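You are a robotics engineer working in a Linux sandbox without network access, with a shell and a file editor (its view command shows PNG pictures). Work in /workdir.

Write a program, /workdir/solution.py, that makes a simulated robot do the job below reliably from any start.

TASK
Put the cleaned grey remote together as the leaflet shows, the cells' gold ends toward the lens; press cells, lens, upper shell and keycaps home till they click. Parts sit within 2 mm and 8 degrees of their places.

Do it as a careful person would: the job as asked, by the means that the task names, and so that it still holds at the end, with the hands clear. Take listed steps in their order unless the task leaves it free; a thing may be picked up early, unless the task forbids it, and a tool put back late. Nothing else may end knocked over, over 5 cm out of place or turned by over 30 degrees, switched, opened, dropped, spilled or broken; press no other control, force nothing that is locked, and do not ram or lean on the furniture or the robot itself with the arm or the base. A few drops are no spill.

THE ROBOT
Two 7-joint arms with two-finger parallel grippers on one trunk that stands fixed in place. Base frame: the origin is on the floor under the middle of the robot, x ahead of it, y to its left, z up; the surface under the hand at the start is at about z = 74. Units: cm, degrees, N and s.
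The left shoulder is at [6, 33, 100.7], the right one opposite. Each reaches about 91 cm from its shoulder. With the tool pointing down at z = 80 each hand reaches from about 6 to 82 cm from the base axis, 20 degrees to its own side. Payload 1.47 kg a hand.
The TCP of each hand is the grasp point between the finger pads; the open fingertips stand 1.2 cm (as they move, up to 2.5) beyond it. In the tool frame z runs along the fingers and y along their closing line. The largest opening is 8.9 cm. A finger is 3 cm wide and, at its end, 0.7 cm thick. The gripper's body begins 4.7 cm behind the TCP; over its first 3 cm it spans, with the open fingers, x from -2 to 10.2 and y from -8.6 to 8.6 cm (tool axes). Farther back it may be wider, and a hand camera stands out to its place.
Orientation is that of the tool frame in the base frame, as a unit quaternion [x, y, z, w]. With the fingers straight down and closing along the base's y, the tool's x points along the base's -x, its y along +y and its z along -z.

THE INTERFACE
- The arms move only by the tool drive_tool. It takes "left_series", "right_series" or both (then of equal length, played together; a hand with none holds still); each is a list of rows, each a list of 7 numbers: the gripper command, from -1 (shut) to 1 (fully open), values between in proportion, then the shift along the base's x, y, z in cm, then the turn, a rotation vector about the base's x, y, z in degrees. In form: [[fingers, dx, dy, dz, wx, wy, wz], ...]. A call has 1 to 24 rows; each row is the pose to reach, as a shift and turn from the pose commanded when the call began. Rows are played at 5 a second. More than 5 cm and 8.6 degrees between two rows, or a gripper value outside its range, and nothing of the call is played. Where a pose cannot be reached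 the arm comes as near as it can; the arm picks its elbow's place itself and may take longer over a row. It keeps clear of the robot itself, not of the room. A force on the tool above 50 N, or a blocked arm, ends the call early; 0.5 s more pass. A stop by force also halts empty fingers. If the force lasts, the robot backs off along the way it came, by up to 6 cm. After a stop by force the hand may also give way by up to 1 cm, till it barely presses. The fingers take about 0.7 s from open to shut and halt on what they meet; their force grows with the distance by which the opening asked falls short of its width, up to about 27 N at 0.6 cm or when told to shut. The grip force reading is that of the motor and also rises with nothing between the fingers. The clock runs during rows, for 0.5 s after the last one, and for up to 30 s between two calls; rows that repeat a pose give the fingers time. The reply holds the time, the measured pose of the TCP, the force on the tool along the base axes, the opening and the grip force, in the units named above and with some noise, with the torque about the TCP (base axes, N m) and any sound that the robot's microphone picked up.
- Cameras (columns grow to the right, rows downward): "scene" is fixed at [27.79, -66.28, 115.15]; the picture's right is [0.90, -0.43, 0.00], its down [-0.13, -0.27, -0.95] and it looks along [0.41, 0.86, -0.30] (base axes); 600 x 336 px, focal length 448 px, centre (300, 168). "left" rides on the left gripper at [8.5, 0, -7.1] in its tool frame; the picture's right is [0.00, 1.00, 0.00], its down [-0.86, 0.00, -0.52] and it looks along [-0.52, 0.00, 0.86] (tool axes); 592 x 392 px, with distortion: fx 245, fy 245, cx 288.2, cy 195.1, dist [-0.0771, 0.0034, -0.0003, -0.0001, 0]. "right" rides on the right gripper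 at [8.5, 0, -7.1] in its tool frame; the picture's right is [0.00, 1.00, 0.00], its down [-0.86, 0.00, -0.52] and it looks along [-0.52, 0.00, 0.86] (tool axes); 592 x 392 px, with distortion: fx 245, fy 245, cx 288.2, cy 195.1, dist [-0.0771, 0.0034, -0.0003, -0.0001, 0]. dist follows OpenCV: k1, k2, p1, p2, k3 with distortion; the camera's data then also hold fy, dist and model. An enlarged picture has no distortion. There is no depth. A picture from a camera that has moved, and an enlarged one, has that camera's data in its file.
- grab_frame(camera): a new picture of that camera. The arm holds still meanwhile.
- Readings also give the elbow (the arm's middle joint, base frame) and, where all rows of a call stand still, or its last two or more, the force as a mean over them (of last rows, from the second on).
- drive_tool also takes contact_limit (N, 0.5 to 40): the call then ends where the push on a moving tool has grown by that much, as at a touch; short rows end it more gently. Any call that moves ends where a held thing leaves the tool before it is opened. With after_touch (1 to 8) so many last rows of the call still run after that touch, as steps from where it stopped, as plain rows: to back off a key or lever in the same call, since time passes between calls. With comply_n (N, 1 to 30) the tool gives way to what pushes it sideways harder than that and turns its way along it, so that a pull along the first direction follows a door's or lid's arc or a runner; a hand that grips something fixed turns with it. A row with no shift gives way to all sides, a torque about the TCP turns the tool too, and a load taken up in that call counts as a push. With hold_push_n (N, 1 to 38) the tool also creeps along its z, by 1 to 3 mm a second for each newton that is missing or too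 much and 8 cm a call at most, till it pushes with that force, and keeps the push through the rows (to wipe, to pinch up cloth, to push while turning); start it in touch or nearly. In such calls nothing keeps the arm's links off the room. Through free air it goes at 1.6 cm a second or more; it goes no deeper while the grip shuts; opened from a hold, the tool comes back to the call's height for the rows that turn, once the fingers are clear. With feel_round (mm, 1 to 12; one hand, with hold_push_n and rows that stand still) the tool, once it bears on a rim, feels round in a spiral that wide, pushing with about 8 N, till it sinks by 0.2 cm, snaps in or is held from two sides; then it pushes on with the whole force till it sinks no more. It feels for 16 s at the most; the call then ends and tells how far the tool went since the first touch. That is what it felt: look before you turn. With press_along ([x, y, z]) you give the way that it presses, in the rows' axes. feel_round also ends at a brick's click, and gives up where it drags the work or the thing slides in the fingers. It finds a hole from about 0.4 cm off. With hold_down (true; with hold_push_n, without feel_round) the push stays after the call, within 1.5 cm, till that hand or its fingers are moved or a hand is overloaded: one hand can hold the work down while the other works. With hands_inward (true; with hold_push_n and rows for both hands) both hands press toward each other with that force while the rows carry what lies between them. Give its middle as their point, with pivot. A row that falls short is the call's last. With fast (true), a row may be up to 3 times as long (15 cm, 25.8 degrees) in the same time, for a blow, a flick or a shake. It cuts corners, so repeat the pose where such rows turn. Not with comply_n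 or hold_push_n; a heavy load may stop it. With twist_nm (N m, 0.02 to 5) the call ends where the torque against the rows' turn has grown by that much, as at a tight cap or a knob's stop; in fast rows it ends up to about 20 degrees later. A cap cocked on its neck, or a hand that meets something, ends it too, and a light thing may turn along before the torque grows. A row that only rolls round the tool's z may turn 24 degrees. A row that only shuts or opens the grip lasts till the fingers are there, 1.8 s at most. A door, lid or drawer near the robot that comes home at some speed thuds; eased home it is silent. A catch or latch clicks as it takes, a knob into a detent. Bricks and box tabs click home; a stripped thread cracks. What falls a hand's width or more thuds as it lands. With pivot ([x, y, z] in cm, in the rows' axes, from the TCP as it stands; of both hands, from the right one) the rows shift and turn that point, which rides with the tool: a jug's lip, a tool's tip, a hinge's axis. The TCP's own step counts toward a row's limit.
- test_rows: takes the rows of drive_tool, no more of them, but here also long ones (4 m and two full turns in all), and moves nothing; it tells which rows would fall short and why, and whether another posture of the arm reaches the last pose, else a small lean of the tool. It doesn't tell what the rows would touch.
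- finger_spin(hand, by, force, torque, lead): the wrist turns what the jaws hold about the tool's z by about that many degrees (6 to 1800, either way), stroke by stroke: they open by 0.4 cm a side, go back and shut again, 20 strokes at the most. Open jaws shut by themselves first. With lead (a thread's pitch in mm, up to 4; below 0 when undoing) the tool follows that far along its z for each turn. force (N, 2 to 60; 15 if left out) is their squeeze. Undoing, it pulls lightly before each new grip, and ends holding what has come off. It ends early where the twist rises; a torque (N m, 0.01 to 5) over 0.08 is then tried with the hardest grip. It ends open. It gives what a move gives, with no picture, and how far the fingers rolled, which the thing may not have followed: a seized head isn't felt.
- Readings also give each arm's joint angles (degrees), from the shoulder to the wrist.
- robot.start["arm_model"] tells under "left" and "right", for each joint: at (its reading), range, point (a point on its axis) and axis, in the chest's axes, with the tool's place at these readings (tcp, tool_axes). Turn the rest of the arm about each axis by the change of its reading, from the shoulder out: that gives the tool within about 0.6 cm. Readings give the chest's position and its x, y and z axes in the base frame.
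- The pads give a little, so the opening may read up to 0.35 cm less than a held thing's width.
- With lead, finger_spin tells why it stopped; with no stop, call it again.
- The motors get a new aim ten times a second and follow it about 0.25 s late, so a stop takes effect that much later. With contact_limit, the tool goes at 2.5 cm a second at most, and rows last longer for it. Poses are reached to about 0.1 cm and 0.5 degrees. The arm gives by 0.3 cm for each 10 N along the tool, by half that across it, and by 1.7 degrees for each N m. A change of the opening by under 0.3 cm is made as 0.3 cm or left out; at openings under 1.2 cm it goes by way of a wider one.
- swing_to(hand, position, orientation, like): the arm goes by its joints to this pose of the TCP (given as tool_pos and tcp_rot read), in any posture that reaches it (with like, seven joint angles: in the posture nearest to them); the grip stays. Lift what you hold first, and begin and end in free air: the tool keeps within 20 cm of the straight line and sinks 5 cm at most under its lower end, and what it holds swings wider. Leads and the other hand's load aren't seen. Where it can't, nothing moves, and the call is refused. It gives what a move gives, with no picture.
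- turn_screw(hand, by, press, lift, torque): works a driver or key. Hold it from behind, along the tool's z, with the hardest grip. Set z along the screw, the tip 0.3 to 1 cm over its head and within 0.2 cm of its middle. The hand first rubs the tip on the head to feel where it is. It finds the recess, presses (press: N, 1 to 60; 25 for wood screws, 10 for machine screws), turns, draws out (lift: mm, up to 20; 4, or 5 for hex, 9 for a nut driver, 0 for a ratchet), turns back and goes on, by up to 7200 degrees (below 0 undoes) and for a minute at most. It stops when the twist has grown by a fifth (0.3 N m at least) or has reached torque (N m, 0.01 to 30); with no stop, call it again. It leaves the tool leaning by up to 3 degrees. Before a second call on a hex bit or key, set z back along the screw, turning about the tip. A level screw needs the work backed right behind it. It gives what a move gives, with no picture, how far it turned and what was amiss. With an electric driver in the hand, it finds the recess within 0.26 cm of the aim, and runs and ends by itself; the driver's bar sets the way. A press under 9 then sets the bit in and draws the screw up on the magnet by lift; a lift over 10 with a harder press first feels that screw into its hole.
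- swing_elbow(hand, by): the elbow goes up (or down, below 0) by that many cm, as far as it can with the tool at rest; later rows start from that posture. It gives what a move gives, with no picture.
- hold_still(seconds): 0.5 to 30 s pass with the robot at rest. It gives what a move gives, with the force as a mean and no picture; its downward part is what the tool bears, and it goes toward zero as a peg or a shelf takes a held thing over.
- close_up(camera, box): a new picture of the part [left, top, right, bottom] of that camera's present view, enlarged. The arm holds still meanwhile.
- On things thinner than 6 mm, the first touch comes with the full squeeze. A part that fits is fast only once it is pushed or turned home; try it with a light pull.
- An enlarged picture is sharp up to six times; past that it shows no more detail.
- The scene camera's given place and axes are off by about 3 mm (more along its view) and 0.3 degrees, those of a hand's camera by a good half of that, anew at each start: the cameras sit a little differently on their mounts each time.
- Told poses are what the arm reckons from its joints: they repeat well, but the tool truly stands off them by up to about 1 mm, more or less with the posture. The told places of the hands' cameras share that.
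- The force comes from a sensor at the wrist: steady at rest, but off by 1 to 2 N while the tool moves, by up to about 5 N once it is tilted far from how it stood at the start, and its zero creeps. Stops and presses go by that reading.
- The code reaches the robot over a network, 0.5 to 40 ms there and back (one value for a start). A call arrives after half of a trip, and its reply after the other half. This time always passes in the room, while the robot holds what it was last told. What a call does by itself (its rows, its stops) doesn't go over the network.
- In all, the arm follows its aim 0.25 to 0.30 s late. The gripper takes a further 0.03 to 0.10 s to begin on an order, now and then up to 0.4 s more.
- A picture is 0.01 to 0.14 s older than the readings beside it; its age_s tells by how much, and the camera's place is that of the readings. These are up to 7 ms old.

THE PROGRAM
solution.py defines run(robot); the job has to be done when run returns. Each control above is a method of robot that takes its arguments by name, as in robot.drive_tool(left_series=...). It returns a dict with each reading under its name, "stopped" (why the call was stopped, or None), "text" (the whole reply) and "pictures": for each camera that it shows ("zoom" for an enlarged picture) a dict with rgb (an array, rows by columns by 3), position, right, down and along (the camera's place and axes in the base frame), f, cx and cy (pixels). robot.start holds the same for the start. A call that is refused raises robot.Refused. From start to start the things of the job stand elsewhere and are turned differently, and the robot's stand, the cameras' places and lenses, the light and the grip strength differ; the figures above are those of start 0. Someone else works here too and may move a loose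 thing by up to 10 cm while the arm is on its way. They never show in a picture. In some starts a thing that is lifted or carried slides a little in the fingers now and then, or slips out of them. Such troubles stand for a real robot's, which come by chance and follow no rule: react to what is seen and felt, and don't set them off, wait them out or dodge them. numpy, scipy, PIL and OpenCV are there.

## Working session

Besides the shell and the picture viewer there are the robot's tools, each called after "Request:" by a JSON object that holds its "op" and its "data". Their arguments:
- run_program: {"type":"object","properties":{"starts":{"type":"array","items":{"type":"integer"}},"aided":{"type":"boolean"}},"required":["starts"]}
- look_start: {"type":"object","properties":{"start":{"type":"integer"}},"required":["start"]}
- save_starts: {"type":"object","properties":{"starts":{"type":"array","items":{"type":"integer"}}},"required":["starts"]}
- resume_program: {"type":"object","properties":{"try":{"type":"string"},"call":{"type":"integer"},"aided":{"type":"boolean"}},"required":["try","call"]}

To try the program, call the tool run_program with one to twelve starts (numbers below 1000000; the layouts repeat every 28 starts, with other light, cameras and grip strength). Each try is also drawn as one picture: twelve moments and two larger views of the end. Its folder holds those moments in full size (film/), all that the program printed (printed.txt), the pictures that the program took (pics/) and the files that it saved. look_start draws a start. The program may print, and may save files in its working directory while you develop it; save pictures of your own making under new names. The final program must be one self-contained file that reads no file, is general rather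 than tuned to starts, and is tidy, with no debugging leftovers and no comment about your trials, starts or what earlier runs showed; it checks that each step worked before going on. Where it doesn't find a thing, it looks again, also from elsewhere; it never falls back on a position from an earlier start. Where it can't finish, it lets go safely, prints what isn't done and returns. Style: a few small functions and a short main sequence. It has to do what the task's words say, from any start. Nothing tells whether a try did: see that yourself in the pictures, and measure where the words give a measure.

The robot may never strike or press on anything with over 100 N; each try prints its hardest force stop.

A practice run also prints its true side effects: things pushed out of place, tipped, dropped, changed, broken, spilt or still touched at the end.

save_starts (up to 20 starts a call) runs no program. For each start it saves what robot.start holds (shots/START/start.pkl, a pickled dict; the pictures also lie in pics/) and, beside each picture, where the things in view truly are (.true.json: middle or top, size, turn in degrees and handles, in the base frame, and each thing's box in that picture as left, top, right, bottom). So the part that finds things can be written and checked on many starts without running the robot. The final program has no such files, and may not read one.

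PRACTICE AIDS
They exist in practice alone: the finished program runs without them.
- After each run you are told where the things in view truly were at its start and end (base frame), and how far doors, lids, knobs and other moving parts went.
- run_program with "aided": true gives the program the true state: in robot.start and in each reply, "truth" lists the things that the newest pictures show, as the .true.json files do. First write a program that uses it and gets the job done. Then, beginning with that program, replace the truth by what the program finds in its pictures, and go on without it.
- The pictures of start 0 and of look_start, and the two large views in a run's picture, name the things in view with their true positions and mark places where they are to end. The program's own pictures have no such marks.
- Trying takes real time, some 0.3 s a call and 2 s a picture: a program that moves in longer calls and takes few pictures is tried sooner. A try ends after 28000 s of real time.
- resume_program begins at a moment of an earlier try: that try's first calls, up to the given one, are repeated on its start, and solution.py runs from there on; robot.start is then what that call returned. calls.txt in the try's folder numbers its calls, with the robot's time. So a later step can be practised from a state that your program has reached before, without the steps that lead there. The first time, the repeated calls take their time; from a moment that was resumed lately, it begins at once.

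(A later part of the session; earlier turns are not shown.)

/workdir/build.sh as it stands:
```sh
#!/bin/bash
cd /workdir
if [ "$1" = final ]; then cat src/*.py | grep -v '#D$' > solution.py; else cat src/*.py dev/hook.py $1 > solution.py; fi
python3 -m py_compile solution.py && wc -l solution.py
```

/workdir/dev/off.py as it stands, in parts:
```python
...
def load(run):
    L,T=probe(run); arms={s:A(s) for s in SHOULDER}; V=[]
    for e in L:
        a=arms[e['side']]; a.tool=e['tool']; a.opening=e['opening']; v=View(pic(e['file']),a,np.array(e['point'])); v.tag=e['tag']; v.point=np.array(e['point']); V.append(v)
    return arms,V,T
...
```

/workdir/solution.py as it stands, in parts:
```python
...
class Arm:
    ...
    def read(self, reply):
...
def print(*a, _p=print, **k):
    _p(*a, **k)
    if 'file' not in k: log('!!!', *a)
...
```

View /workdir/runs/038_start3006/film.png

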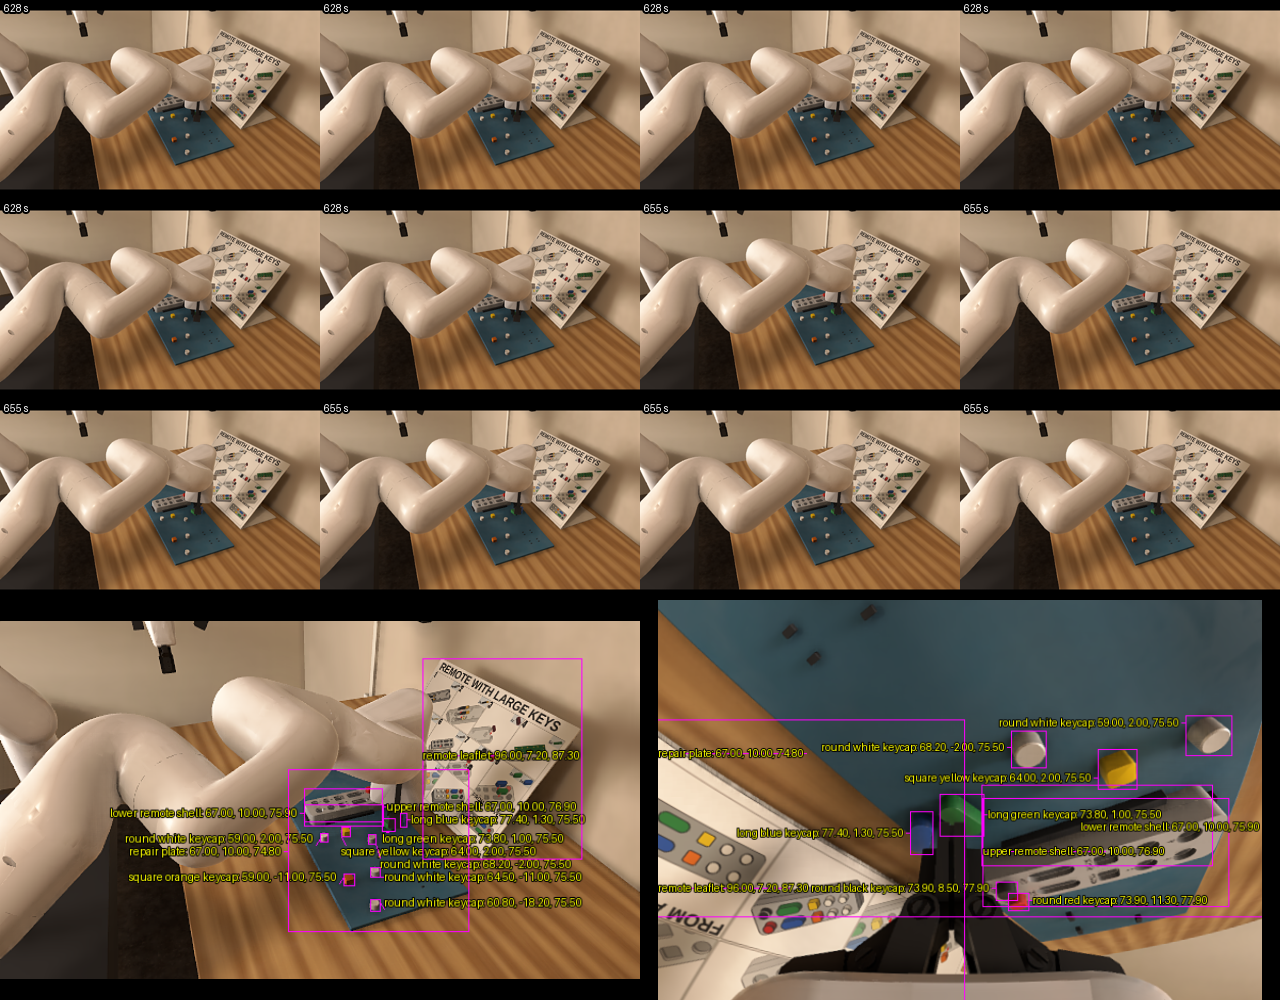

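```bash
cd /workdir && ./build.sh final && cp solution.py /tmp/final_039.py && rm -rf /tmp/src_039 && cp -r src /tmp/src_039 && grep -nE "truth|log\(|#D|keep\(|compare\(|open\(|final\(" solution.py; python3 -m pyflakes solution.py 2>/dev/null; python3 - <<'EOF'
import ast,re,builtins
src=open('/workdir/solution.py').read(); t=ast.parse(src)
names=set()
for n in ast.walk(t):
    if isinstance(n,(ast.FunctionDef,ast.ClassDef)): names.add(n.name)
    if isinstance(n,ast.Name) and isinstance(n.ctx,ast.Store): names.add(n.id)
    if isinstance(n,ast.Attribute) and isinstance(n.ctx,ast.Store): names.add(n.attr)
    if isinstance(n,ast.alias): names.add((n.asname or n.name))
    if isinstance(n,ast.arg): names.add(n.arg)
print('used once:',[n for n in names if len(re.findall(r'\b'+n+r'\b',src))<2])
print('undefined:',{n.id for n in ast.walk(t) if isinstance(n,ast.Name) and n.id not in names and not hasattr(builtins,n.id)})
print(max(map(len,src.split('\n'))))
print([s%28 for s in [4000,4002,4003,4004,4005,4006,4007,4008,4009,4010,4011,4012]])
EOF
```

```text
1459 solution.py
1084:                thing.doubt = abs(np.log(area[part.colour] / np.prod(shape.size[:2])))
1097:                thing.doubt = abs(np.log(area / 3)) + astray / 5 + UNLIKELY * (below > 0.2)
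used once: []
undefined: {'refusal', 'trouble'}
139
[24, 26, 27, 0, 1, 2, 3, 4, 5, 6, 7, 8]
```

Request:
{"op": "run_program", "data": {"starts": [4000,4002,4003,4004,4005,4006,4007,4008,4009,4010,4011,4012]}}

```text
start 4000: the program ran to its end; ended at 1015 s after 806 calls; force stops 0; side effects: none; picture: runs/039_start4000/film.png
truly, at the start (base frame, cm): green circuit board middle [67.0, 33.0, 75.7], turned -90.0 degrees; cream key mat middle [67.0, 41.0, 75.7], turned -90.0 degrees; black and gold cell middle [75.3, -15.8, 75.4], turned -114.0 degrees; black and gold cell middle [76.4, -7.1, 75.4], turned 70.0 degrees; dark red lens middle [74.6, -2.1, 75.3], turned 66.0 degrees; upper remote shell middle [67.0, 24.8, 75.6], turned -90.0 degrees; round red keycap middle [59.0, 2.5, 75.5], turned -90.0 degrees; round black keycap middle [64.0, -1.5, 75.5], turned -90.0 degrees; long blue keycap middle [73.0, 7.0, 75.5], turned -90.0 degrees; long green keycap middle [68.1, -12.3, 75.5], turned -11.0 degrees; square orange keycap middle [59.0, -6.0, 75.5], turned -90.0 degrees; square yellow keycap middle [64.0, 7.0, 75.5], turned -90.0 degrees; round white keycap middle [59.0, 7.0, 75.5], turned -90.0 degrees; round white keycap middle [68.2, 3.0, 75.5], turned -90.0 degrees; round white keycap middle [64.5, -6.0, 75.5], turned -90.0 degrees; round white keycap middle [55.2, -14.9, 75.5], turned -50.0 degrees
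truly, at the end (base frame, cm): green circuit board middle [66.9, 15.0, 76.5], turned -90.0 degrees; cream key mat middle [67.0, 14.9, 76.7], turned -90.0 degrees; black and gold cell middle [64.0, 16.1, 75.7], turned -91.0 degrees; upper remote shell middle [67.0, 15.0, 76.9], turned -90.0 degrees; round red keycap middle [73.9, 16.4, 77.9], turned -74.0 degrees; round black keycap middle [73.9, 13.6, 77.9], turned -78.0 degrees; long blue keycap middle [70.2, 16.4, 77.9], turned -90.0 degrees; long green keycap middle [70.2, 13.6, 77.9], turned -90.0 degrees; square orange keycap middle [66.1, 16.4, 77.9], turned -90.0 degrees; square yellow keycap middle [66.1, 13.6, 77.9], turned -91.0 degrees; round white keycap middle [63.3, 16.4, 77.9], turned -76.0 degrees; round white keycap middle [63.3, 13.6, 77.9], turned -87.0 degrees; round white keycap middle [60.5, 16.4, 77.9], turned -78.0 degrees; round white keycap middle [60.5, 13.6, 77.9], turned -19.0 degrees; lower remote shell middle [67.0, 15.0, 75.9], turned -90.0 degrees; repair plate middle [67.0, 15.0, 74.8], turned -90.0 degrees

start 4002: the program ran to its end; ended at 946 s after 734 calls; force stops 0; side effects: none; picture: runs/039_start4002/film.png
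truly, at the start (base frame, cm): green circuit board middle [57.0, 23.0, 75.7], turned -90.0 degrees; cream key mat middle [57.0, 31.0, 75.7], turned -90.0 degrees; black and gold cell middle [64.4, -11.7, 75.4], turned -93.0 degrees; black and gold cell middle [63.2, -24.5, 75.4], turned -112.0 degrees; dark red lens middle [58.1, -24.2, 75.3], turned -39.0 degrees; upper remote shell middle [57.0, 14.8, 75.6], turned -90.0 degrees; round red keycap middle [49.0, -7.5, 75.5], turned -90.0 degrees; round black keycap middle [54.0, -11.5, 75.5], turned -90.0 degrees; long blue keycap middle [61.9, -7.0, 75.5], turned -165.0 degrees; long green keycap middle [68.4, 3.9, 75.5], turned -170.0 degrees; square orange keycap middle [49.0, -16.0, 75.5], turned -90.0 degrees; square yellow keycap middle [54.0, -3.0, 75.5], turned -90.0 degrees; round white keycap middle [49.0, -3.0, 75.5], turned -90.0 degrees; round white keycap middle [58.2, -7.0, 75.5], turned -90.0 degrees; round white keycap middle [54.5, -16.0, 75.5], turned -90.0 degrees; round white keycap middle [61.6, -17.1, 75.8], turned -22.0 degrees
truly, at the end (base frame, cm): green circuit board middle [56.9, 5.0, 76.5], turned -90.0 degrees; cream key mat middle [56.9, 5.0, 76.7], turned -90.0 degrees; black and gold cell middle [54.0, 6.1, 75.7], turned -90.0 degrees; black and gold cell middle [54.0, 3.9, 75.7], turned 90.0 degrees; dark red lens middle [65.4, 5.0, 75.6], turned -90.0 degrees; upper remote shell middle [57.0, 5.0, 76.9], turned -90.0 degrees; round red keycap middle [63.9, 6.4, 77.9], turned -69.0 degrees; round black keycap middle [63.9, 3.6, 77.9], turned -83.0 degrees; long blue keycap middle [60.2, 6.4, 77.9], turned -89.0 degrees; long green keycap middle [60.2, 3.6, 77.9], turned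 -90.0 degrees; square orange keycap middle [56.1, 6.4, 77.9], turned 0.0 degrees; square yellow keycap middle [56.1, 3.6, 77.9], turned -90.0 degrees; round white keycap middle [50.5, 3.6, 77.9], turned -109.0 degrees; round white keycap middle [53.3, 6.4, 77.9], turned -60.0 degrees; round white keycap middle [53.3, 3.6, 77.9], turned -61.0 degrees; round white keycap middle [50.5, 6.4, 77.9], turned -24.0 degrees

start 4003: the program ran to its end; ended at 1119 s after 900 calls; force stops 0; side effects: none; picture: runs/039_start4003/film.png
truly, at the start (base frame, cm): green circuit board middle [62.0, 23.0, 75.7], turned -90.0 degrees; cream key mat middle [62.0, 31.0, 75.7], turned -90.0 degrees; black and gold cell middle [72.0, -16.7, 75.4], turned 61.0 degrees; black and gold cell middle [74.9, -22.9, 75.1], turned -72.0 degrees; dark red lens middle [53.4, -25.5, 75.3], turned 49.0 degrees; upper remote shell middle [62.0, 14.8, 75.6], turned -90.0 degrees; round red keycap middle [54.0, -7.5, 75.5], turned -90.0 degrees; round black keycap middle [59.0, -11.5, 75.5], turned -90.0 degrees; long blue keycap middle [67.3, -6.4, 75.5], turned 166.0 degrees; long green keycap middle [72.6, -3.7, 75.5], turned -178.0 degrees; square orange keycap middle [54.0, -16.0, 75.5], turned -90.0 degrees; square yellow keycap middle [59.0, -3.0, 75.5], turned -90.0 degrees; round white keycap middle [54.0, -3.0, 75.5], turned -90.0 degrees; round white keycap middle [63.2, -7.0, 75.5], turned -90.0 degrees; round white keycap middle [59.5, -16.0, 75.5], turned -90.0 degrees; round white keycap middle [63.4, -21.1, 75.5], turned 136.0 degrees
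truly, at the end (base frame, cm): green circuit board middle [61.9, 5.0, 76.5], turned -90.0 degrees; cream key mat middle [61.9, 5.0, 76.7], turned -89.0 degrees; black and gold cell middle [59.0, 3.9, 75.7], turned -90.0 degrees; dark red lens middle [70.4, 5.0, 75.6], turned 90.0 degrees; upper remote shell middle [62.0, 5.0, 76.9], turned -90.0 degrees; round red keycap middle [68.9, 6.4, 77.9], turned -66.0 degrees; round black keycap middle [68.9, 3.6, 77.9], turned -80.0 degrees; long blue keycap middle [65.2, 6.4, 77.9], turned 90.0 degrees; long green keycap middle [65.2, 3.6, 77.9], turned -90.0 degrees; square orange keycap middle [61.1, 6.4, 77.9], turned -90.0 degrees; square yellow keycap middle [61.1, 3.6, 77.9], turned -90.0 degrees; round white keycap middle [58.3, 6.4, 77.9], turned -99.0 degrees; round white keycap middle [55.5, 3.6, 77.9], turned -13.0 degrees; round white keycap middle [58.3, 3.6, 77.9], turned -89.0 degrees; round white keycap middle [55.5, 6.4, 77.9], turned 139.0 degrees; lower remote shell middle [62.0, 5.0, 75.9], turned -90.0 degrees
white keycap: it does not go into its seat

start 4004: the program ran to its end; ended at 1078 s after 832 calls; force stops 0; side effects: none; picture: runs/039_start4004/film.png
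truly, at the start (base frame, cm): green circuit board middle [67.0, 28.0, 75.7], turned -90.0 degrees; cream key mat middle [67.0, 36.0, 75.7], turned -90.0 degrees; black and gold cell middle [80.1, -18.5, 75.1], turned -95.0 degrees; black and gold cell middle [75.2, -15.3, 75.4], turned 76.0 degrees; dark red lens middle [76.6, -21.9, 74.4], turned -167.0 degrees; upper remote shell middle [67.0, 19.8, 75.6], turned -90.0 degrees; round red keycap middle [59.0, -2.5, 75.5], turned -90.0 degrees; round black keycap middle [64.0, -6.5, 75.5], turned -90.0 degrees; long blue keycap middle [78.4, 13.0, 75.5], turned -169.0 degrees; long green keycap middle [66.8, -19.0, 75.5], turned 36.0 degrees; square orange keycap middle [59.0, -11.0, 75.5], turned -90.0 degrees; square yellow keycap middle [64.0, 2.0, 75.5], turned -90.0 degrees; round white keycap middle [59.0, 2.0, 75.5], turned -90.0 degrees; round white keycap middle [68.2, -2.0, 75.5], turned -90.0 degrees; round white keycap middle [64.5, -11.0, 75.5], turned -90.0 degrees; round white keycap middle [71.3, -2.9, 75.5], turned -84.0 degrees
truly, at the end (base frame, cm): green circuit board middle [67.0, 10.0, 76.5], turned -90.0 degrees; cream key mat middle [67.0, 9.9, 76.7], turned -90.0 degrees; black and gold cell middle [64.0, 8.9, 75.7], turned -90.0 degrees; black and gold cell middle [64.0, 11.1, 75.7], turned -90.0 degrees; dark red lens middle [75.4, 10.0, 75.6], turned -91.0 degrees; upper remote shell middle [67.0, 10.0, 76.9], turned -90.0 degrees; round red keycap middle [73.9, 11.4, 77.9], turned -5.0 degrees; round black keycap middle [73.9, 8.6, 77.9], turned -77.0 degrees; long blue keycap middle [70.2, 11.4, 77.9], turned 90.0 degrees; long green keycap middle [70.2, 8.6, 77.9], turned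 90.0 degrees; square orange keycap middle [66.1, 11.4, 77.9], turned -89.0 degrees; square yellow keycap middle [66.1, 8.6, 77.9], turned -90.0 degrees; round white keycap middle [63.3, 11.4, 77.9], turned -71.0 degrees; round white keycap middle [63.3, 8.6, 77.9], turned -71.0 degrees; round white keycap middle [60.5, 8.5, 77.9], turned -102.0 degrees; round white keycap middle [60.5, 11.3, 77.9], turned -94.0 degrees
red keycap: it no longer lies where it was

start 4005: the program ran to its end; ended at 1007 s after 792 calls; force stops 0; side effects: none; picture: runs/039_start4005/film.png
truly, at the start (base frame, cm): green circuit board middle [57.0, 13.0, 75.7], turned -90.0 degrees; cream key mat middle [57.0, 21.0, 75.7], turned -90.0 degrees; black and gold cell middle [59.1, -35.0, 75.4], turned -95.0 degrees; black and gold cell middle [69.7, -37.0, 74.5], turned 132.0 degrees; dark red lens middle [61.4, -31.3, 75.6], turned -76.0 degrees; upper remote shell middle [57.0, 4.8, 75.6], turned -90.0 degrees; round red keycap middle [49.0, -17.5, 75.5], turned -90.0 degrees; round black keycap middle [54.0, -21.5, 75.5], turned -90.0 degrees; long blue keycap middle [68.1, -31.9, 75.5], turned -36.0 degrees; long green keycap middle [50.4, -34.5, 75.5], turned -77.0 degrees; square orange keycap middle [49.0, -26.0, 75.5], turned -90.0 degrees; square yellow keycap middle [54.0, -13.0, 75.5], turned -90.0 degrees; round white keycap middle [49.0, -13.0, 75.5], turned -90.0 degrees; round white keycap middle [58.2, -17.0, 75.5], turned -90.0 degrees; round white keycap middle [54.5, -26.0, 75.5], turned -90.0 degrees; round white keycap middle [67.3, -13.7, 75.5], turned 152.0 degrees
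truly, at the end (base frame, cm): green circuit board middle [57.0, -5.0, 76.5], turned -90.0 degrees; cream key mat middle [57.0, -5.0, 76.7], turned -90.0 degrees; black and gold cell middle [54.0, -3.9, 75.7], turned -90.0 degrees; black and gold cell middle [54.0, -6.1, 75.7], turned -90.0 degrees; dark red lens middle [65.4, -5.0, 75.6], turned -91.0 degrees; upper remote shell middle [57.0, -5.0, 76.9], turned -90.0 degrees; round red keycap middle [63.9, -3.7, 77.9], turned -114.0 degrees; round black keycap middle [63.9, -6.5, 77.9], turned -71.0 degrees; long blue keycap middle [60.2, -3.6, 77.9], turned -90.0 degrees; long green keycap middle [60.2, -6.4, 77.9], turned -90.0 degrees; square orange keycap middle [56.1, -3.6, 77.9], turned -90.0 degrees; square yellow keycap middle [56.1, -6.4, 77.9], turned -90.0 degrees; round white keycap middle [50.5, -6.4, 77.9], turned -107.0 degrees; round white keycap middle [53.3, -3.6, 77.9], turned -85.0 degrees; round white keycap middle [53.3, -6.4, 77.9], turned -87.0 degrees; round white keycap middle [50.5, -3.6, 77.9], turned 127.0 degrees

start 4006: the program ran to its end; ended at 1152 s after 885 calls; force stops 0; side effects: none; picture: runs/039_start4006/film.png
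truly, at the start (base frame, cm): green circuit board middle [67.0, 28.0, 75.7], turned -90.0 degrees; cream key mat middle [67.0, 36.0, 75.7], turned -90.0 degrees; black and gold cell middle [72.0, -8.6, 75.4], turned -32.0 degrees; black and gold cell middle [78.4, -1.0, 75.4], turned -107.0 degrees; dark red lens middle [55.3, -20.1, 75.3], turned 114.0 degrees; upper remote shell middle [67.0, 19.8, 75.6], turned -90.0 degrees; round red keycap middle [59.0, -2.5, 75.5], turned -90.0 degrees; round black keycap middle [64.0, -6.5, 75.5], turned -90.0 degrees; long blue keycap middle [72.7, -1.0, 75.5], turned -71.0 degrees; long green keycap middle [69.8, -23.8, 74.6], turned 106.0 degrees; square orange keycap middle [59.0, -11.0, 75.5], turned -90.0 degrees; square yellow keycap middle [64.0, 2.0, 75.5], turned -90.0 degrees; round white keycap middle [59.0, 2.0, 75.5], turned -90.0 degrees; round white keycap middle [68.2, -2.0, 75.5], turned -90.0 degrees; round white keycap middle [64.5, -11.0, 75.5], turned -90.0 degrees; round white keycap middle [75.4, -22.8, 74.8], turned -9.0 degrees
truly, at the end (base frame, cm): green circuit board middle [67.0, 10.0, 76.5], turned -90.0 degrees; cream key mat middle [67.0, 10.0, 76.7], turned -90.0 degrees; black and gold cell middle [64.0, 8.9, 75.7], turned -90.0 degrees; black and gold cell middle [64.0, 11.1, 75.7], turned -90.0 degrees; dark red lens middle [75.4, 10.0, 75.6], turned 90.0 degrees; upper remote shell middle [67.0, 10.0, 76.9], turned -90.0 degrees; round red keycap middle [73.9, 11.4, 77.9], turned -72.0 degrees; round black keycap middle [73.9, 8.6, 77.9], turned -78.0 degrees; long blue keycap middle [70.2, 11.4, 77.9], turned -89.0 degrees; long green keycap middle [70.2, 8.6, 77.9], turned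 90.0 degrees; square orange keycap middle [66.1, 11.4, 77.9], turned -90.0 degrees; square yellow keycap middle [66.1, 8.6, 77.9], turned -90.0 degrees; round white keycap middle [63.3, 8.6, 77.9], turned -74.0 degrees; round white keycap middle [63.3, 11.4, 77.9], turned -83.0 degrees; round white keycap middle [60.5, 11.4, 77.9], turned -63.0 degrees; round white keycap middle [60.5, 8.6, 77.9], turned 86.0 degrees
circuit board: it slipped out of the fingers

start 4007: the program ran to its end; ended at 1119 s after 855 calls; force stops 0; side effects: none; picture: runs/039_start4007/film.png
truly, at the start (base frame, cm): green circuit board middle [57.0, 33.0, 75.7], turned -90.0 degrees; cream key mat middle [57.0, 41.0, 75.7], turned -90.0 degrees; black and gold cell middle [65.0, -10.1, 75.4], turned -83.0 degrees; black and gold cell middle [63.4, -12.4, 75.4], turned -118.0 degrees; dark red lens middle [64.4, -17.9, 74.4], turned 170.0 degrees; upper remote shell middle [57.0, 24.8, 75.6], turned -90.0 degrees; round red keycap middle [49.0, 2.5, 75.5], turned -90.0 degrees; round black keycap middle [54.0, -1.5, 75.5], turned -90.0 degrees; long blue keycap middle [67.7, 7.6, 75.5], turned 65.0 degrees; long green keycap middle [70.8, -15.1, 74.7], turned 61.0 degrees; square orange keycap middle [49.0, -6.0, 75.5], turned -90.0 degrees; square yellow keycap middle [54.0, 7.0, 75.5], turned -90.0 degrees; round white keycap middle [49.0, 7.0, 75.5], turned -90.0 degrees; round white keycap middle [58.2, 3.0, 75.5], turned -90.0 degrees; round white keycap middle [54.5, -6.0, 75.5], turned -90.0 degrees; round white keycap middle [63.2, -2.5, 75.5], turned 79.0 degrees
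truly, at the end (base frame, cm): green circuit board middle [57.0, 15.0, 76.5], turned -90.0 degrees; cream key mat middle [57.0, 15.0, 76.7], turned -90.0 degrees; black and gold cell middle [54.0, 13.9, 75.7], turned -90.0 degrees; black and gold cell middle [54.0, 16.1, 75.7], turned -90.0 degrees; dark red lens middle [65.4, 15.0, 75.6], turned -90.0 degrees; upper remote shell middle [57.0, 15.0, 76.9], turned -90.0 degrees; round red keycap middle [63.9, 16.4, 77.9], turned -76.0 degrees; round black keycap middle [63.9, 13.6, 77.9], turned -77.0 degrees; long blue keycap middle [60.2, 16.4, 77.9], turned 90.0 degrees; long green keycap middle [60.2, 13.6, 77.9], turned 90.0 degrees; square orange keycap middle [56.1, 16.4, 77.9], turned -90.0 degrees; square yellow keycap middle [56.1, 13.6, 77.9], turned -90.0 degrees; round white keycap middle [50.5, 13.6, 77.9], turned -70.0 degrees; round white keycap middle [53.3, 13.6, 77.9], turned -70.0 degrees; round white keycap middle [50.5, 16.4, 77.9], turned -66.0 degrees; round white keycap middle [53.3, 16.4, 77.9], turned 38.0 degrees
white keycap: it slipped out of the fingers

start 4008: the program ran to its end; ended at 982 s after 768 calls; force stops 0; side effects: none; picture: runs/039_start4008/film.png
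truly, at the start (base frame, cm): green circuit board middle [67.0, 23.0, 75.7], turned -90.0 degrees; cream key mat middle [67.0, 31.0, 75.7], turned -90.0 degrees; black and gold cell middle [55.8, -27.9, 74.5], turned 55.0 degrees; black and gold cell middle [77.6, -20.0, 75.4], turned -59.0 degrees; dark red lens middle [67.8, -22.8, 75.3], turned 128.0 degrees; upper remote shell middle [67.0, 14.8, 75.6], turned -90.0 degrees; round red keycap middle [59.0, -7.5, 75.5], turned -90.0 degrees; round black keycap middle [64.0, -11.5, 75.5], turned -90.0 degrees; long blue keycap middle [72.7, -20.9, 75.5], turned 21.0 degrees; long green keycap middle [78.8, -24.8, 75.5], turned 154.0 degrees; square orange keycap middle [59.0, -16.0, 75.5], turned -90.0 degrees; square yellow keycap middle [64.0, -3.0, 75.5], turned -90.0 degrees; round white keycap middle [59.0, -3.0, 75.5], turned -90.0 degrees; round white keycap middle [68.2, -7.0, 75.5], turned -90.0 degrees; round white keycap middle [64.5, -16.0, 75.5], turned -90.0 degrees; round white keycap middle [61.1, -23.6, 75.5], turned 65.0 degrees
truly, at the end (base frame, cm): green circuit board middle [66.9, 5.0, 76.5], turned -90.0 degrees; cream key mat middle [66.9, 5.0, 76.7], turned -90.0 degrees; black and gold cell middle [64.0, 3.9, 75.7], turned 90.0 degrees; dark red lens middle [75.4, 5.0, 75.6], turned 90.0 degrees; upper remote shell middle [67.0, 5.0, 76.9], turned -90.0 degrees; round red keycap middle [73.9, 6.3, 77.9], turned -64.0 degrees; round black keycap middle [73.9, 3.5, 77.9], turned -79.0 degrees; long blue keycap middle [70.2, 6.4, 77.9], turned 90.0 degrees; long green keycap middle [70.2, 3.6, 77.9], turned 90.0 degrees; square orange keycap middle [66.1, 6.4, 77.9], turned -90.0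 degrees; square yellow keycap middle [66.1, 3.6, 77.9], turned -90.0 degrees; round white keycap middle [63.3, 3.6, 77.9], turned -112.0 degrees; round white keycap middle [60.5, 3.6, 77.9], turned -92.0 degrees; round white keycap middle [63.3, 6.4, 77.9], turned -82.0 degrees; round white keycap middle [60.5, 6.4, 77.9], turned 72.0 degrees

start 4009: the simulator could not run this start; take another

start 4010: the program ran to its end; ended at 977 s after 776 calls; force stops 0; side effects: none; picture: runs/039_start4010/film.png
truly, at the start (base frame, cm): green circuit board middle [62.0, 23.0, 75.7], turned -90.0 degrees; cream key mat middle [62.0, 31.0, 75.7], turned -90.0 degrees; black and gold cell middle [69.5, -9.7, 75.4], turned -110.0 degrees; black and gold cell middle [71.0, -19.2, 75.4], turned -140.0 degrees; dark red lens middle [70.1, -1.2, 75.3], turned -36.0 degrees; upper remote shell middle [62.0, 14.8, 75.6], turned -90.0 degrees; round red keycap middle [54.0, -7.5, 75.5], turned -90.0 degrees; round black keycap middle [59.0, -11.5, 75.5], turned -90.0 degrees; long blue keycap middle [53.8, -26.9, 74.6], turned 96.0 degrees; long green keycap middle [74.7, -26.1, 75.3], turned 73.0 degrees; square orange keycap middle [54.0, -16.0, 75.5], turned -90.0 degrees; square yellow keycap middle [59.0, -3.0, 75.5], turned -90.0 degrees; round white keycap middle [54.0, -3.0, 75.5], turned -90.0 degrees; round white keycap middle [63.2, -7.0, 75.5], turned -90.0 degrees; round white keycap middle [59.5, -16.0, 75.5], turned -90.0 degrees; round white keycap middle [70.0, -24.3, 75.5], turned -78.0 degrees
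truly, at the end (base frame, cm): green circuit board middle [62.0, 5.0, 76.5], turned -91.0 degrees; cream key mat middle [61.9, 5.0, 76.7], turned -91.0 degrees; black and gold cell middle [59.0, 3.9, 75.7], turned -90.0 degrees; black and gold cell middle [59.0, 6.1, 75.7], turned -90.0 degrees; dark red lens middle [70.4, 5.0, 75.6], turned -90.0 degrees; upper remote shell middle [62.0, 5.0, 76.9], turned -90.0 degrees; round red keycap middle [68.9, 6.3, 77.9], turned -58.0 degrees; round black keycap middle [68.9, 3.5, 77.9], turned -86.0 degrees; long blue keycap middle [65.2, 6.4, 77.9], turned 90.0 degrees; long green keycap middle [65.2, 3.6, 77.9], turned 89.0 degrees; square orange keycap middle [61.1, 6.4, 77.9], turned -90.0 degrees; square yellow keycap middle [61.1, 3.6, 77.9], turned -90.0 degrees; round white keycap middle [58.3, 6.4, 77.9], turned -113.0 degrees; round white keycap middle [55.5, 3.6, 77.9], turned -99.0 degrees; round white keycap middle [55.5, 6.4, 77.9], turned -90.0 degrees; round white keycap middle [58.3, 3.6, 77.9], turned -74.0 degrees
key mat: it slipped out of the fingers

start 4011: the program ran to its end; ended at 1049 s after 856 calls; force stops 0; side effects: none; picture: runs/039_start4011/film.png
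truly, at the start (base frame, cm): green circuit board middle [67.0, 28.0, 75.7], turned -90.0 degrees; cream key mat middle [67.0, 36.0, 75.7], turned -90.0 degrees; black and gold cell middle [68.8, -26.4, 74.5], turned 73.0 degrees; black and gold cell middle [71.6, -3.5, 75.4], turned 6.0 degrees; dark red lens middle [57.9, -18.8, 75.3], turned -16.0 degrees; upper remote shell middle [67.0, 19.8, 75.6], turned -90.0 degrees; round red keycap middle [59.0, -2.5, 75.5], turned -90.0 degrees; round black keycap middle [64.0, -6.5, 75.5], turned -90.0 degrees; long blue keycap middle [75.9, -9.2, 75.5], turned -136.0 degrees; long green keycap middle [78.5, -2.4, 75.5], turned -60.0 degrees; square orange keycap middle [59.0, -11.0, 75.5], turned -90.0 degrees; square yellow keycap middle [64.0, 2.0, 75.5], turned -90.0 degrees; round white keycap middle [59.0, 2.0, 75.5], turned -90.0 degrees; round white keycap middle [68.2, -2.0, 75.5], turned -90.0 degrees; round white keycap middle [64.5, -11.0, 75.5], turned -90.0 degrees; round white keycap middle [71.8, -14.4, 75.5], turned 94.0 degrees
truly, at the end (base frame, cm): green circuit board middle [67.0, 10.0, 76.5], turned -90.0 degrees; cream key mat middle [67.0, 10.0, 76.7], turned -90.0 degrees; black and gold cell middle [64.0, 11.1, 75.7], turned 90.0 degrees; dark red lens middle [75.4, 10.0, 75.6], turned 90.0 degrees; upper remote shell middle [67.0, 10.0, 76.9], turned -90.0 degrees; round red keycap middle [73.9, 11.3, 77.9], turned -73.0 degrees; round black keycap middle [73.9, 8.5, 77.9], turned -67.0 degrees; long blue keycap middle [70.2, 11.4, 77.9], turned -90.0 degrees; long green keycap middle [70.2, 8.6, 77.9], turned -90.0 degrees; square orange keycap middle [66.1, 11.4, 77.9], turned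 -90.0 degrees; square yellow keycap middle [66.1, 8.6, 77.9], turned -90.0 degrees; round white keycap middle [63.3, 8.6, 77.9], turned -71.0 degrees; round white keycap middle [63.3, 11.4, 77.9], turned -77.0 degrees; round white keycap middle [60.5, 8.6, 77.9], turned -91.0 degrees; round white keycap middle [60.5, 11.4, 77.9], turned 122.0 degrees; lower remote shell middle [67.0, 10.0, 75.9], turned -90.0 degrees

start 4012: the program ran to its end; ended at 954 s after 769 calls; force stops 0; side effects: none; picture: runs/039_start4012/film.png
truly, at the start (base frame, cm): green circuit board middle [62.0, 33.0, 75.7], turned -90.0 degrees; cream key mat middle [62.0, 41.0, 75.7], turned -90.0 degrees; black and gold cell middle [52.5, -14.8, 75.4], turned -19.0 degrees; black and gold cell middle [70.5, -17.6, 75.0], turned -47.0 degrees; dark red lens middle [57.3, -14.7, 75.3], turned 75.0 degrees; upper remote shell middle [62.0, 24.8, 75.6], turned -90.0 degrees; round red keycap middle [54.0, 2.5, 75.5], turned -90.0 degrees; round black keycap middle [59.0, -1.5, 75.5], turned -90.0 degrees; long blue keycap middle [73.4, 17.3, 75.5], turned -14.0 degrees; long green keycap middle [71.9, 1.5, 75.5], turned 29.0 degrees; square orange keycap middle [54.0, -6.0, 75.5], turned -90.0 degrees; square yellow keycap middle [59.0, 7.0, 75.5], turned -90.0 degrees; round white keycap middle [54.0, 7.0, 75.5], turned -90.0 degrees; round white keycap middle [63.2, 3.0, 75.5], turned -90.0 degrees; round white keycap middle [59.5, -6.0, 75.5], turned -90.0 degrees; round white keycap middle [62.7, -13.2, 75.5], turned 129.0 degrees
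truly, at the end (base frame, cm): green circuit board middle [61.9, 15.0, 76.5], turned -90.0 degrees; cream key mat middle [61.9, 14.9, 76.7], turned -90.0 degrees; black and gold cell middle [59.0, 13.9, 75.7], turned -90.0 degrees; black and gold cell middle [59.0, 16.1, 75.8], turned 91.0 degrees; dark red lens middle [70.4, 15.0, 75.6], turned 90.0 degrees; upper remote shell middle [62.0, 15.0, 76.9], turned -90.0 degrees; round red keycap middle [68.9, 16.4, 77.9], turned -73.0 degrees; round black keycap middle [68.9, 13.6, 77.9], turned -77.0 degrees; long blue keycap middle [65.2, 16.4, 77.9], turned -90.0 degrees; long green keycap middle [65.2, 13.6, 77.9], turned 91.0 degrees; square orange keycap middle [61.1, 16.4, 77.9], turned -90.0 degrees; square yellow keycap middle [61.1, 13.6, 77.9], turned -90.0 degrees; round white keycap middle [55.5, 13.6, 77.9], turned -115.0 degrees; round white keycap middle [58.3, 16.4, 77.9], turned -78.0 degrees; round white keycap middle [58.3, 13.6, 77.9], turned -66.0 degrees; round white keycap middle [55.5, 16.4, 77.9], turned 159.0 degrees
```

```bash
cd /workdir && ls runs/039_start4000 runs/039_start4000/pics | head -20; ls runs/039_start4000/pics | wc -l; cat sheet.py; for r in runs/039_*; do echo "$r: $(tr '\n' ';' < $r/printed.txt 2>/dev/null)"; done; cmp solution.py /tmp/final_039.py && echo same
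```

```text
runs/039_start4000:
calls.txt
film
film.png
pics
printed.txt
solution.py

runs/039_start4000/pics:
000_left.json
000_left.png
000_right.json
000_right.png
000_scene.json
000_scene.png
007_zoom.json
007_zoom.png
008_zoom.json
008_zoom.png
012_zoom.json
226
import sys,glob,os,cv2,numpy as np
run,lo,hi,cols,sc=sys.argv[1],int(sys.argv[2]),int(sys.argv[3]),int(sys.argv[4]),float(sys.argv[5])
fs=sorted((int(os.path.basename(f).split('_')[0]),f) for f in glob.glob(f'runs/{run}/pics/*_zoom.png'))
ims=[]
for n,f in fs:
    if lo<=n<=hi:
        im=cv2.resize(cv2.imread(f),(int(592*sc),int(392*sc)),interpolation=cv2.INTER_AREA)
        cv2.putText(im,str(n),(4,18),0,0.6,(0,255,255),2); ims.append(im)
while len(ims)%cols: ims.append(ims[0]*0)
cv2.imwrite('/tmp/a.png',np.vstack([np.hstack(ims[i:i+cols]) for i in range(0,len(ims),cols)]))
print(len(ims))
runs/039_start4000: 
runs/039_start4002: 
runs/039_start4003: white keycap: it does not go into its seat;
runs/039_start4004: red keycap: it no longer lies where it was;
runs/039_start4005: 
runs/039_start4006: circuit board: it slipped out of the fingers;
runs/039_start4007: white keycap: it slipped out of the fingers;
runs/039_start4008: 
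runs/039_start4010: key mat: it slipped out of the fingers;
runs/039_start4011: 
runs/039_start4012: 
same
```

```bash
cd /workdir && cat runs/039_start4000/pics/012_zoom.json; cat > /tmp/chk.py <<'EOF'
import glob,os,json,cv2,numpy as np
R={4000:(67,15),4002:(57,5),4003:(62,5),4004:(67,10),4005:(57,-5),4006:(67,10),4007:(57,15),4008:(67,5),4010:(62,5),4011:(67,10),4012:(62,15)}
rows=[]
for s,(x0,y0) in R.items():
    best=None
    for f in sorted(glob.glob(f'runs/039_start{s}/pics/*_zoom.png'),key=lambda f:int(os.path.basename(f).split('_')[0])):
        j=json.load(open(f[:-3]+'json')); j=j.get('camera',j) if isinstance(j.get('camera'),dict) else j
        A=np.array([j['right'],j['down'],j['along']]).T; p=np.array(j['position'])
        u,v=np.meshgrid(np.arange(-10,10.5,0.04),np.arange(3.5,-3.5,-0.04))
        P=np.dstack([x0+u,y0+v,0*u+76.0]); q=(P-p)@A
        uv=(q[...,:2]/q[...,2:]*j['f']+[j['cx'],j['cy']]).astype(np.float32)
        im=cv2.imread(f); top=cv2.remap(im,uv,None,cv2.INTER_LINEAR)
        cover=(top.sum(2)>0).mean()
        g=top.astype(float); green=((g[...,1]>g[...,2]*1.25)&(g[...,1]>g[...,0]*1.25))[50:125,100:400].mean()
        n=int(os.path.basename(f).split('_')[0])
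        if n>150 and green>0.3 and best is not None: break
        if cover>0.8 and n>120 and p[2]<100 and green<0.05 and np.linalg.norm(np.array([x0,y0,76.5])-p)<25:
            q0=(np.array([x0,y0,76.5])-p)@A; c=q0[:2]/q0[2]*j['f']+[j['cx'],j['cy']]
            if np.linalg.norm(c-[296,196])<60 and best is None or (best is not None and n<best[0]+0): best=(n,top)
    n,top=best; cv2.putText(top,f'{s} #{n}',(4,16),0,0.55,(0,255,255),2); rows.append(top)
while len(rows)%3: rows.append(rows[0]*0)
cv2.imwrite('/tmp/cells.png',np.vstack([np.hstack(rows[i:i+3]) for i in range(0,len(rows),3)]))
EOF
python3 /tmp/chk.py
```

```text
{"position": [58.43, 33.29, 105.24], "right": [0.0008, -1.0, -0.0008], "down": [-0.9897, -0.0009, 0.1431], "along": [-0.1431, 0.0006, -0.9897], "f": 444.5, "cx": 295.8, "cy": 360.9, "age_s": 0.021}
```

View /tmp/cells.png

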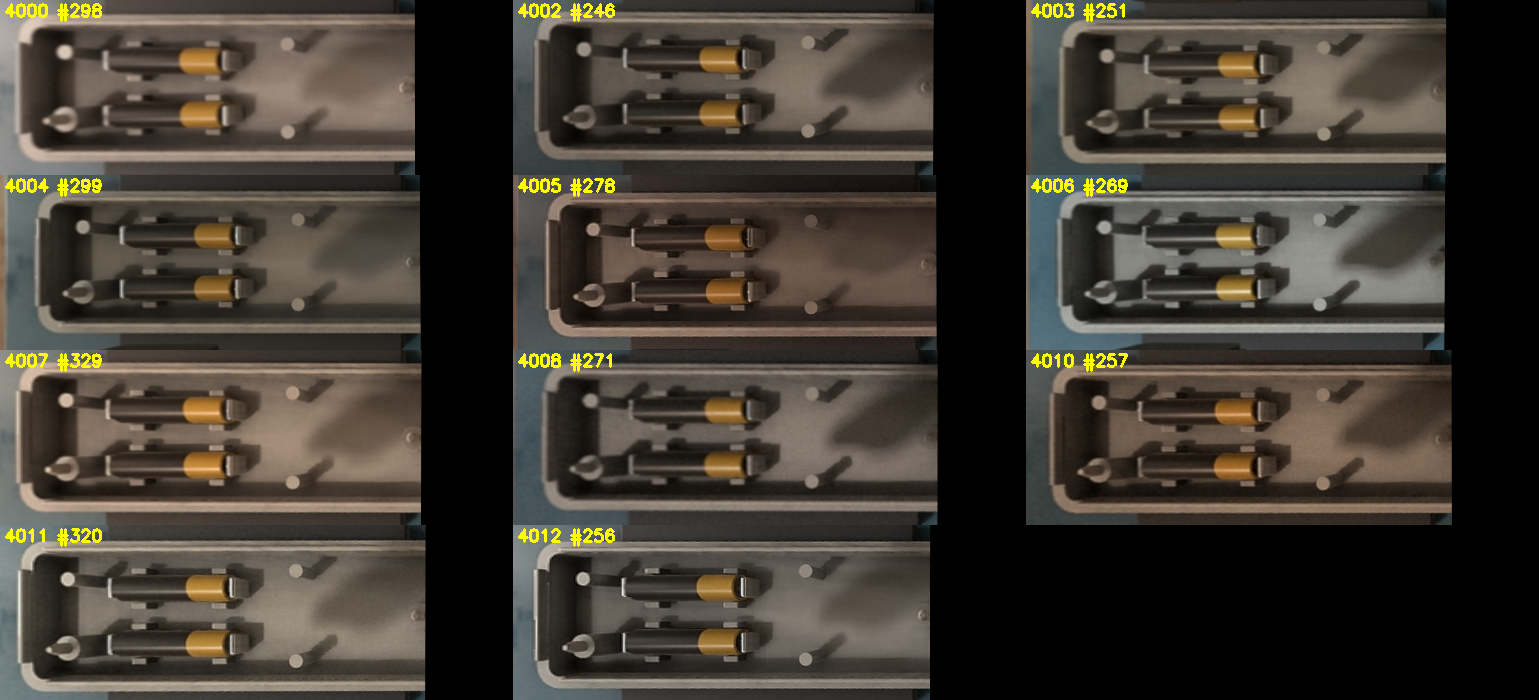

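```bash
cd /workdir && cat > /tmp/chk2.py <<'EOF'
import glob,os,json,cv2,numpy as np
x0,y0=67,15; rows=[]
for f in sorted(glob.glob('runs/039_start4000/pics/*_zoom.png'),key=lambda f:int(os.path.basename(f).split('_')[0])):
    n=int(os.path.basename(f).split('_')[0])
    if not 250<n<460: continue
    j=json.load(open(f[:-3]+'json')); A=np.array([j['right'],j['down'],j['along']]).T; p=np.array(j['position'])
    q=(np.array([x0+8.4,y0,75.9])-p)@A; c=q[:2]/q[2]*j['f']+[j['cx'],j['cy']]
    im=cv2.imread(f)
    if q[2]>0 and 10<c[0]<im.shape[1]-10 and 10<c[1]<im.shape[0]-10:
        cv2.circle(im,tuple(int(v) for v in c),int(1.6*j['f']/q[2]),(255,255,0),1)
        im=cv2.resize(im,(444,294),interpolation=cv2.INTER_AREA); cv2.putText(im,str(n),(4,18),0,0.6,(0,255,255),2); rows.append(im)
print(len(rows)); rows=rows[:9]
while len(rows)%3: rows.append(rows[0]*0)
cv2.imwrite('/tmp/lens.png',np.vstack([np.hstack(rows[i:i+3]) for i in range(0,len(rows),3)]))
EOF
python3 /tmp/chk2.py
```

```text
5
```

View /tmp/lens.png

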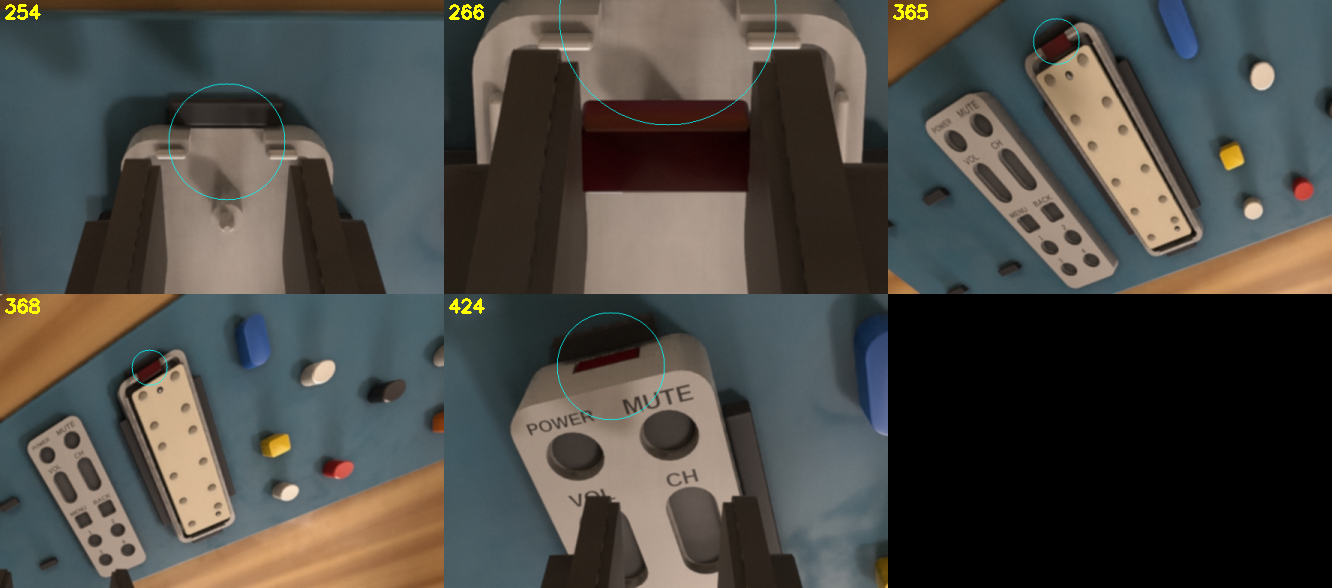

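View /workdir/runs/039_start4003/film.png

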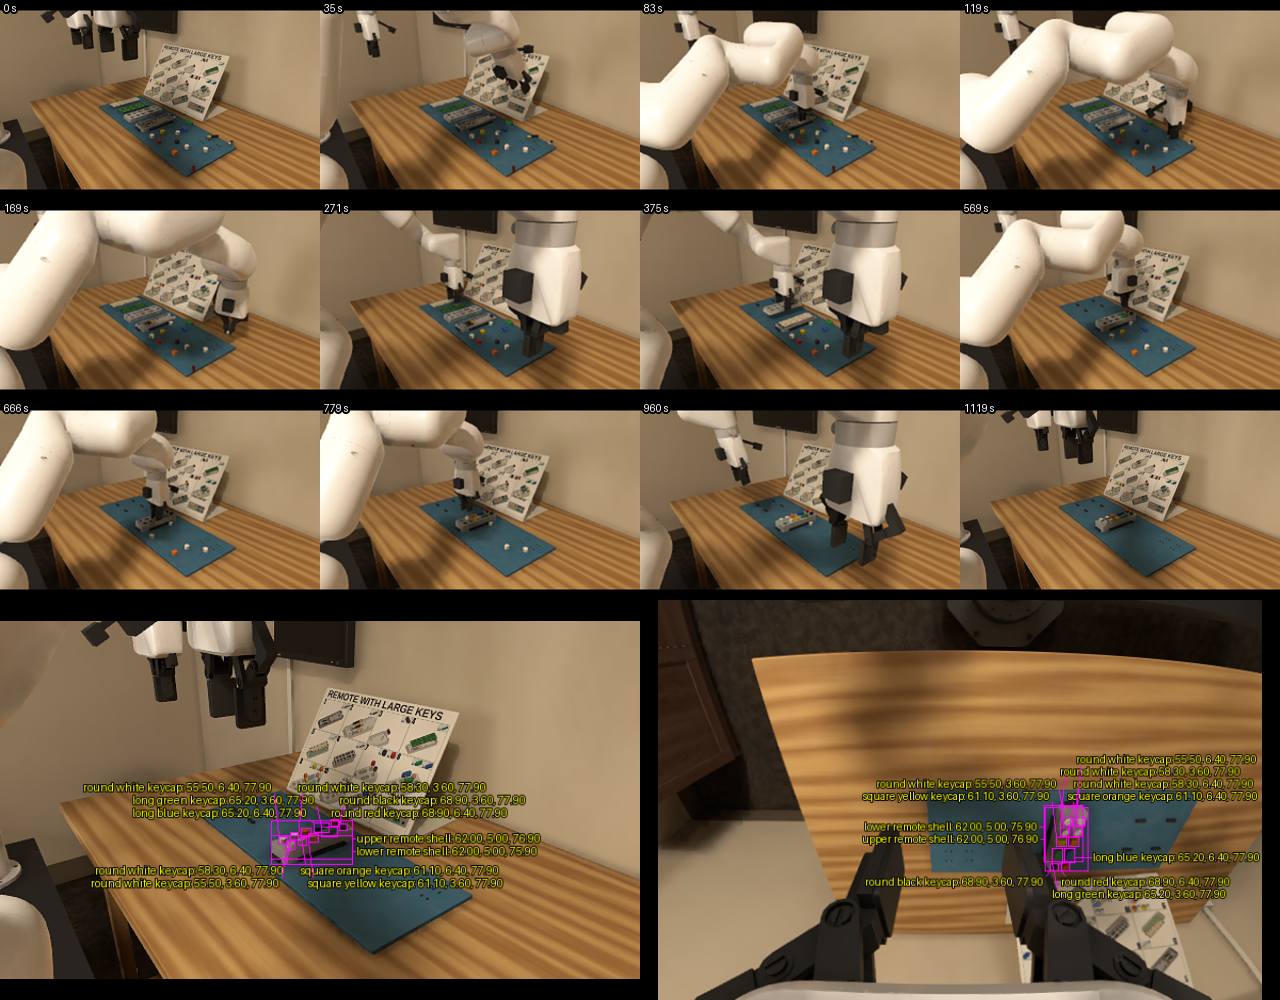

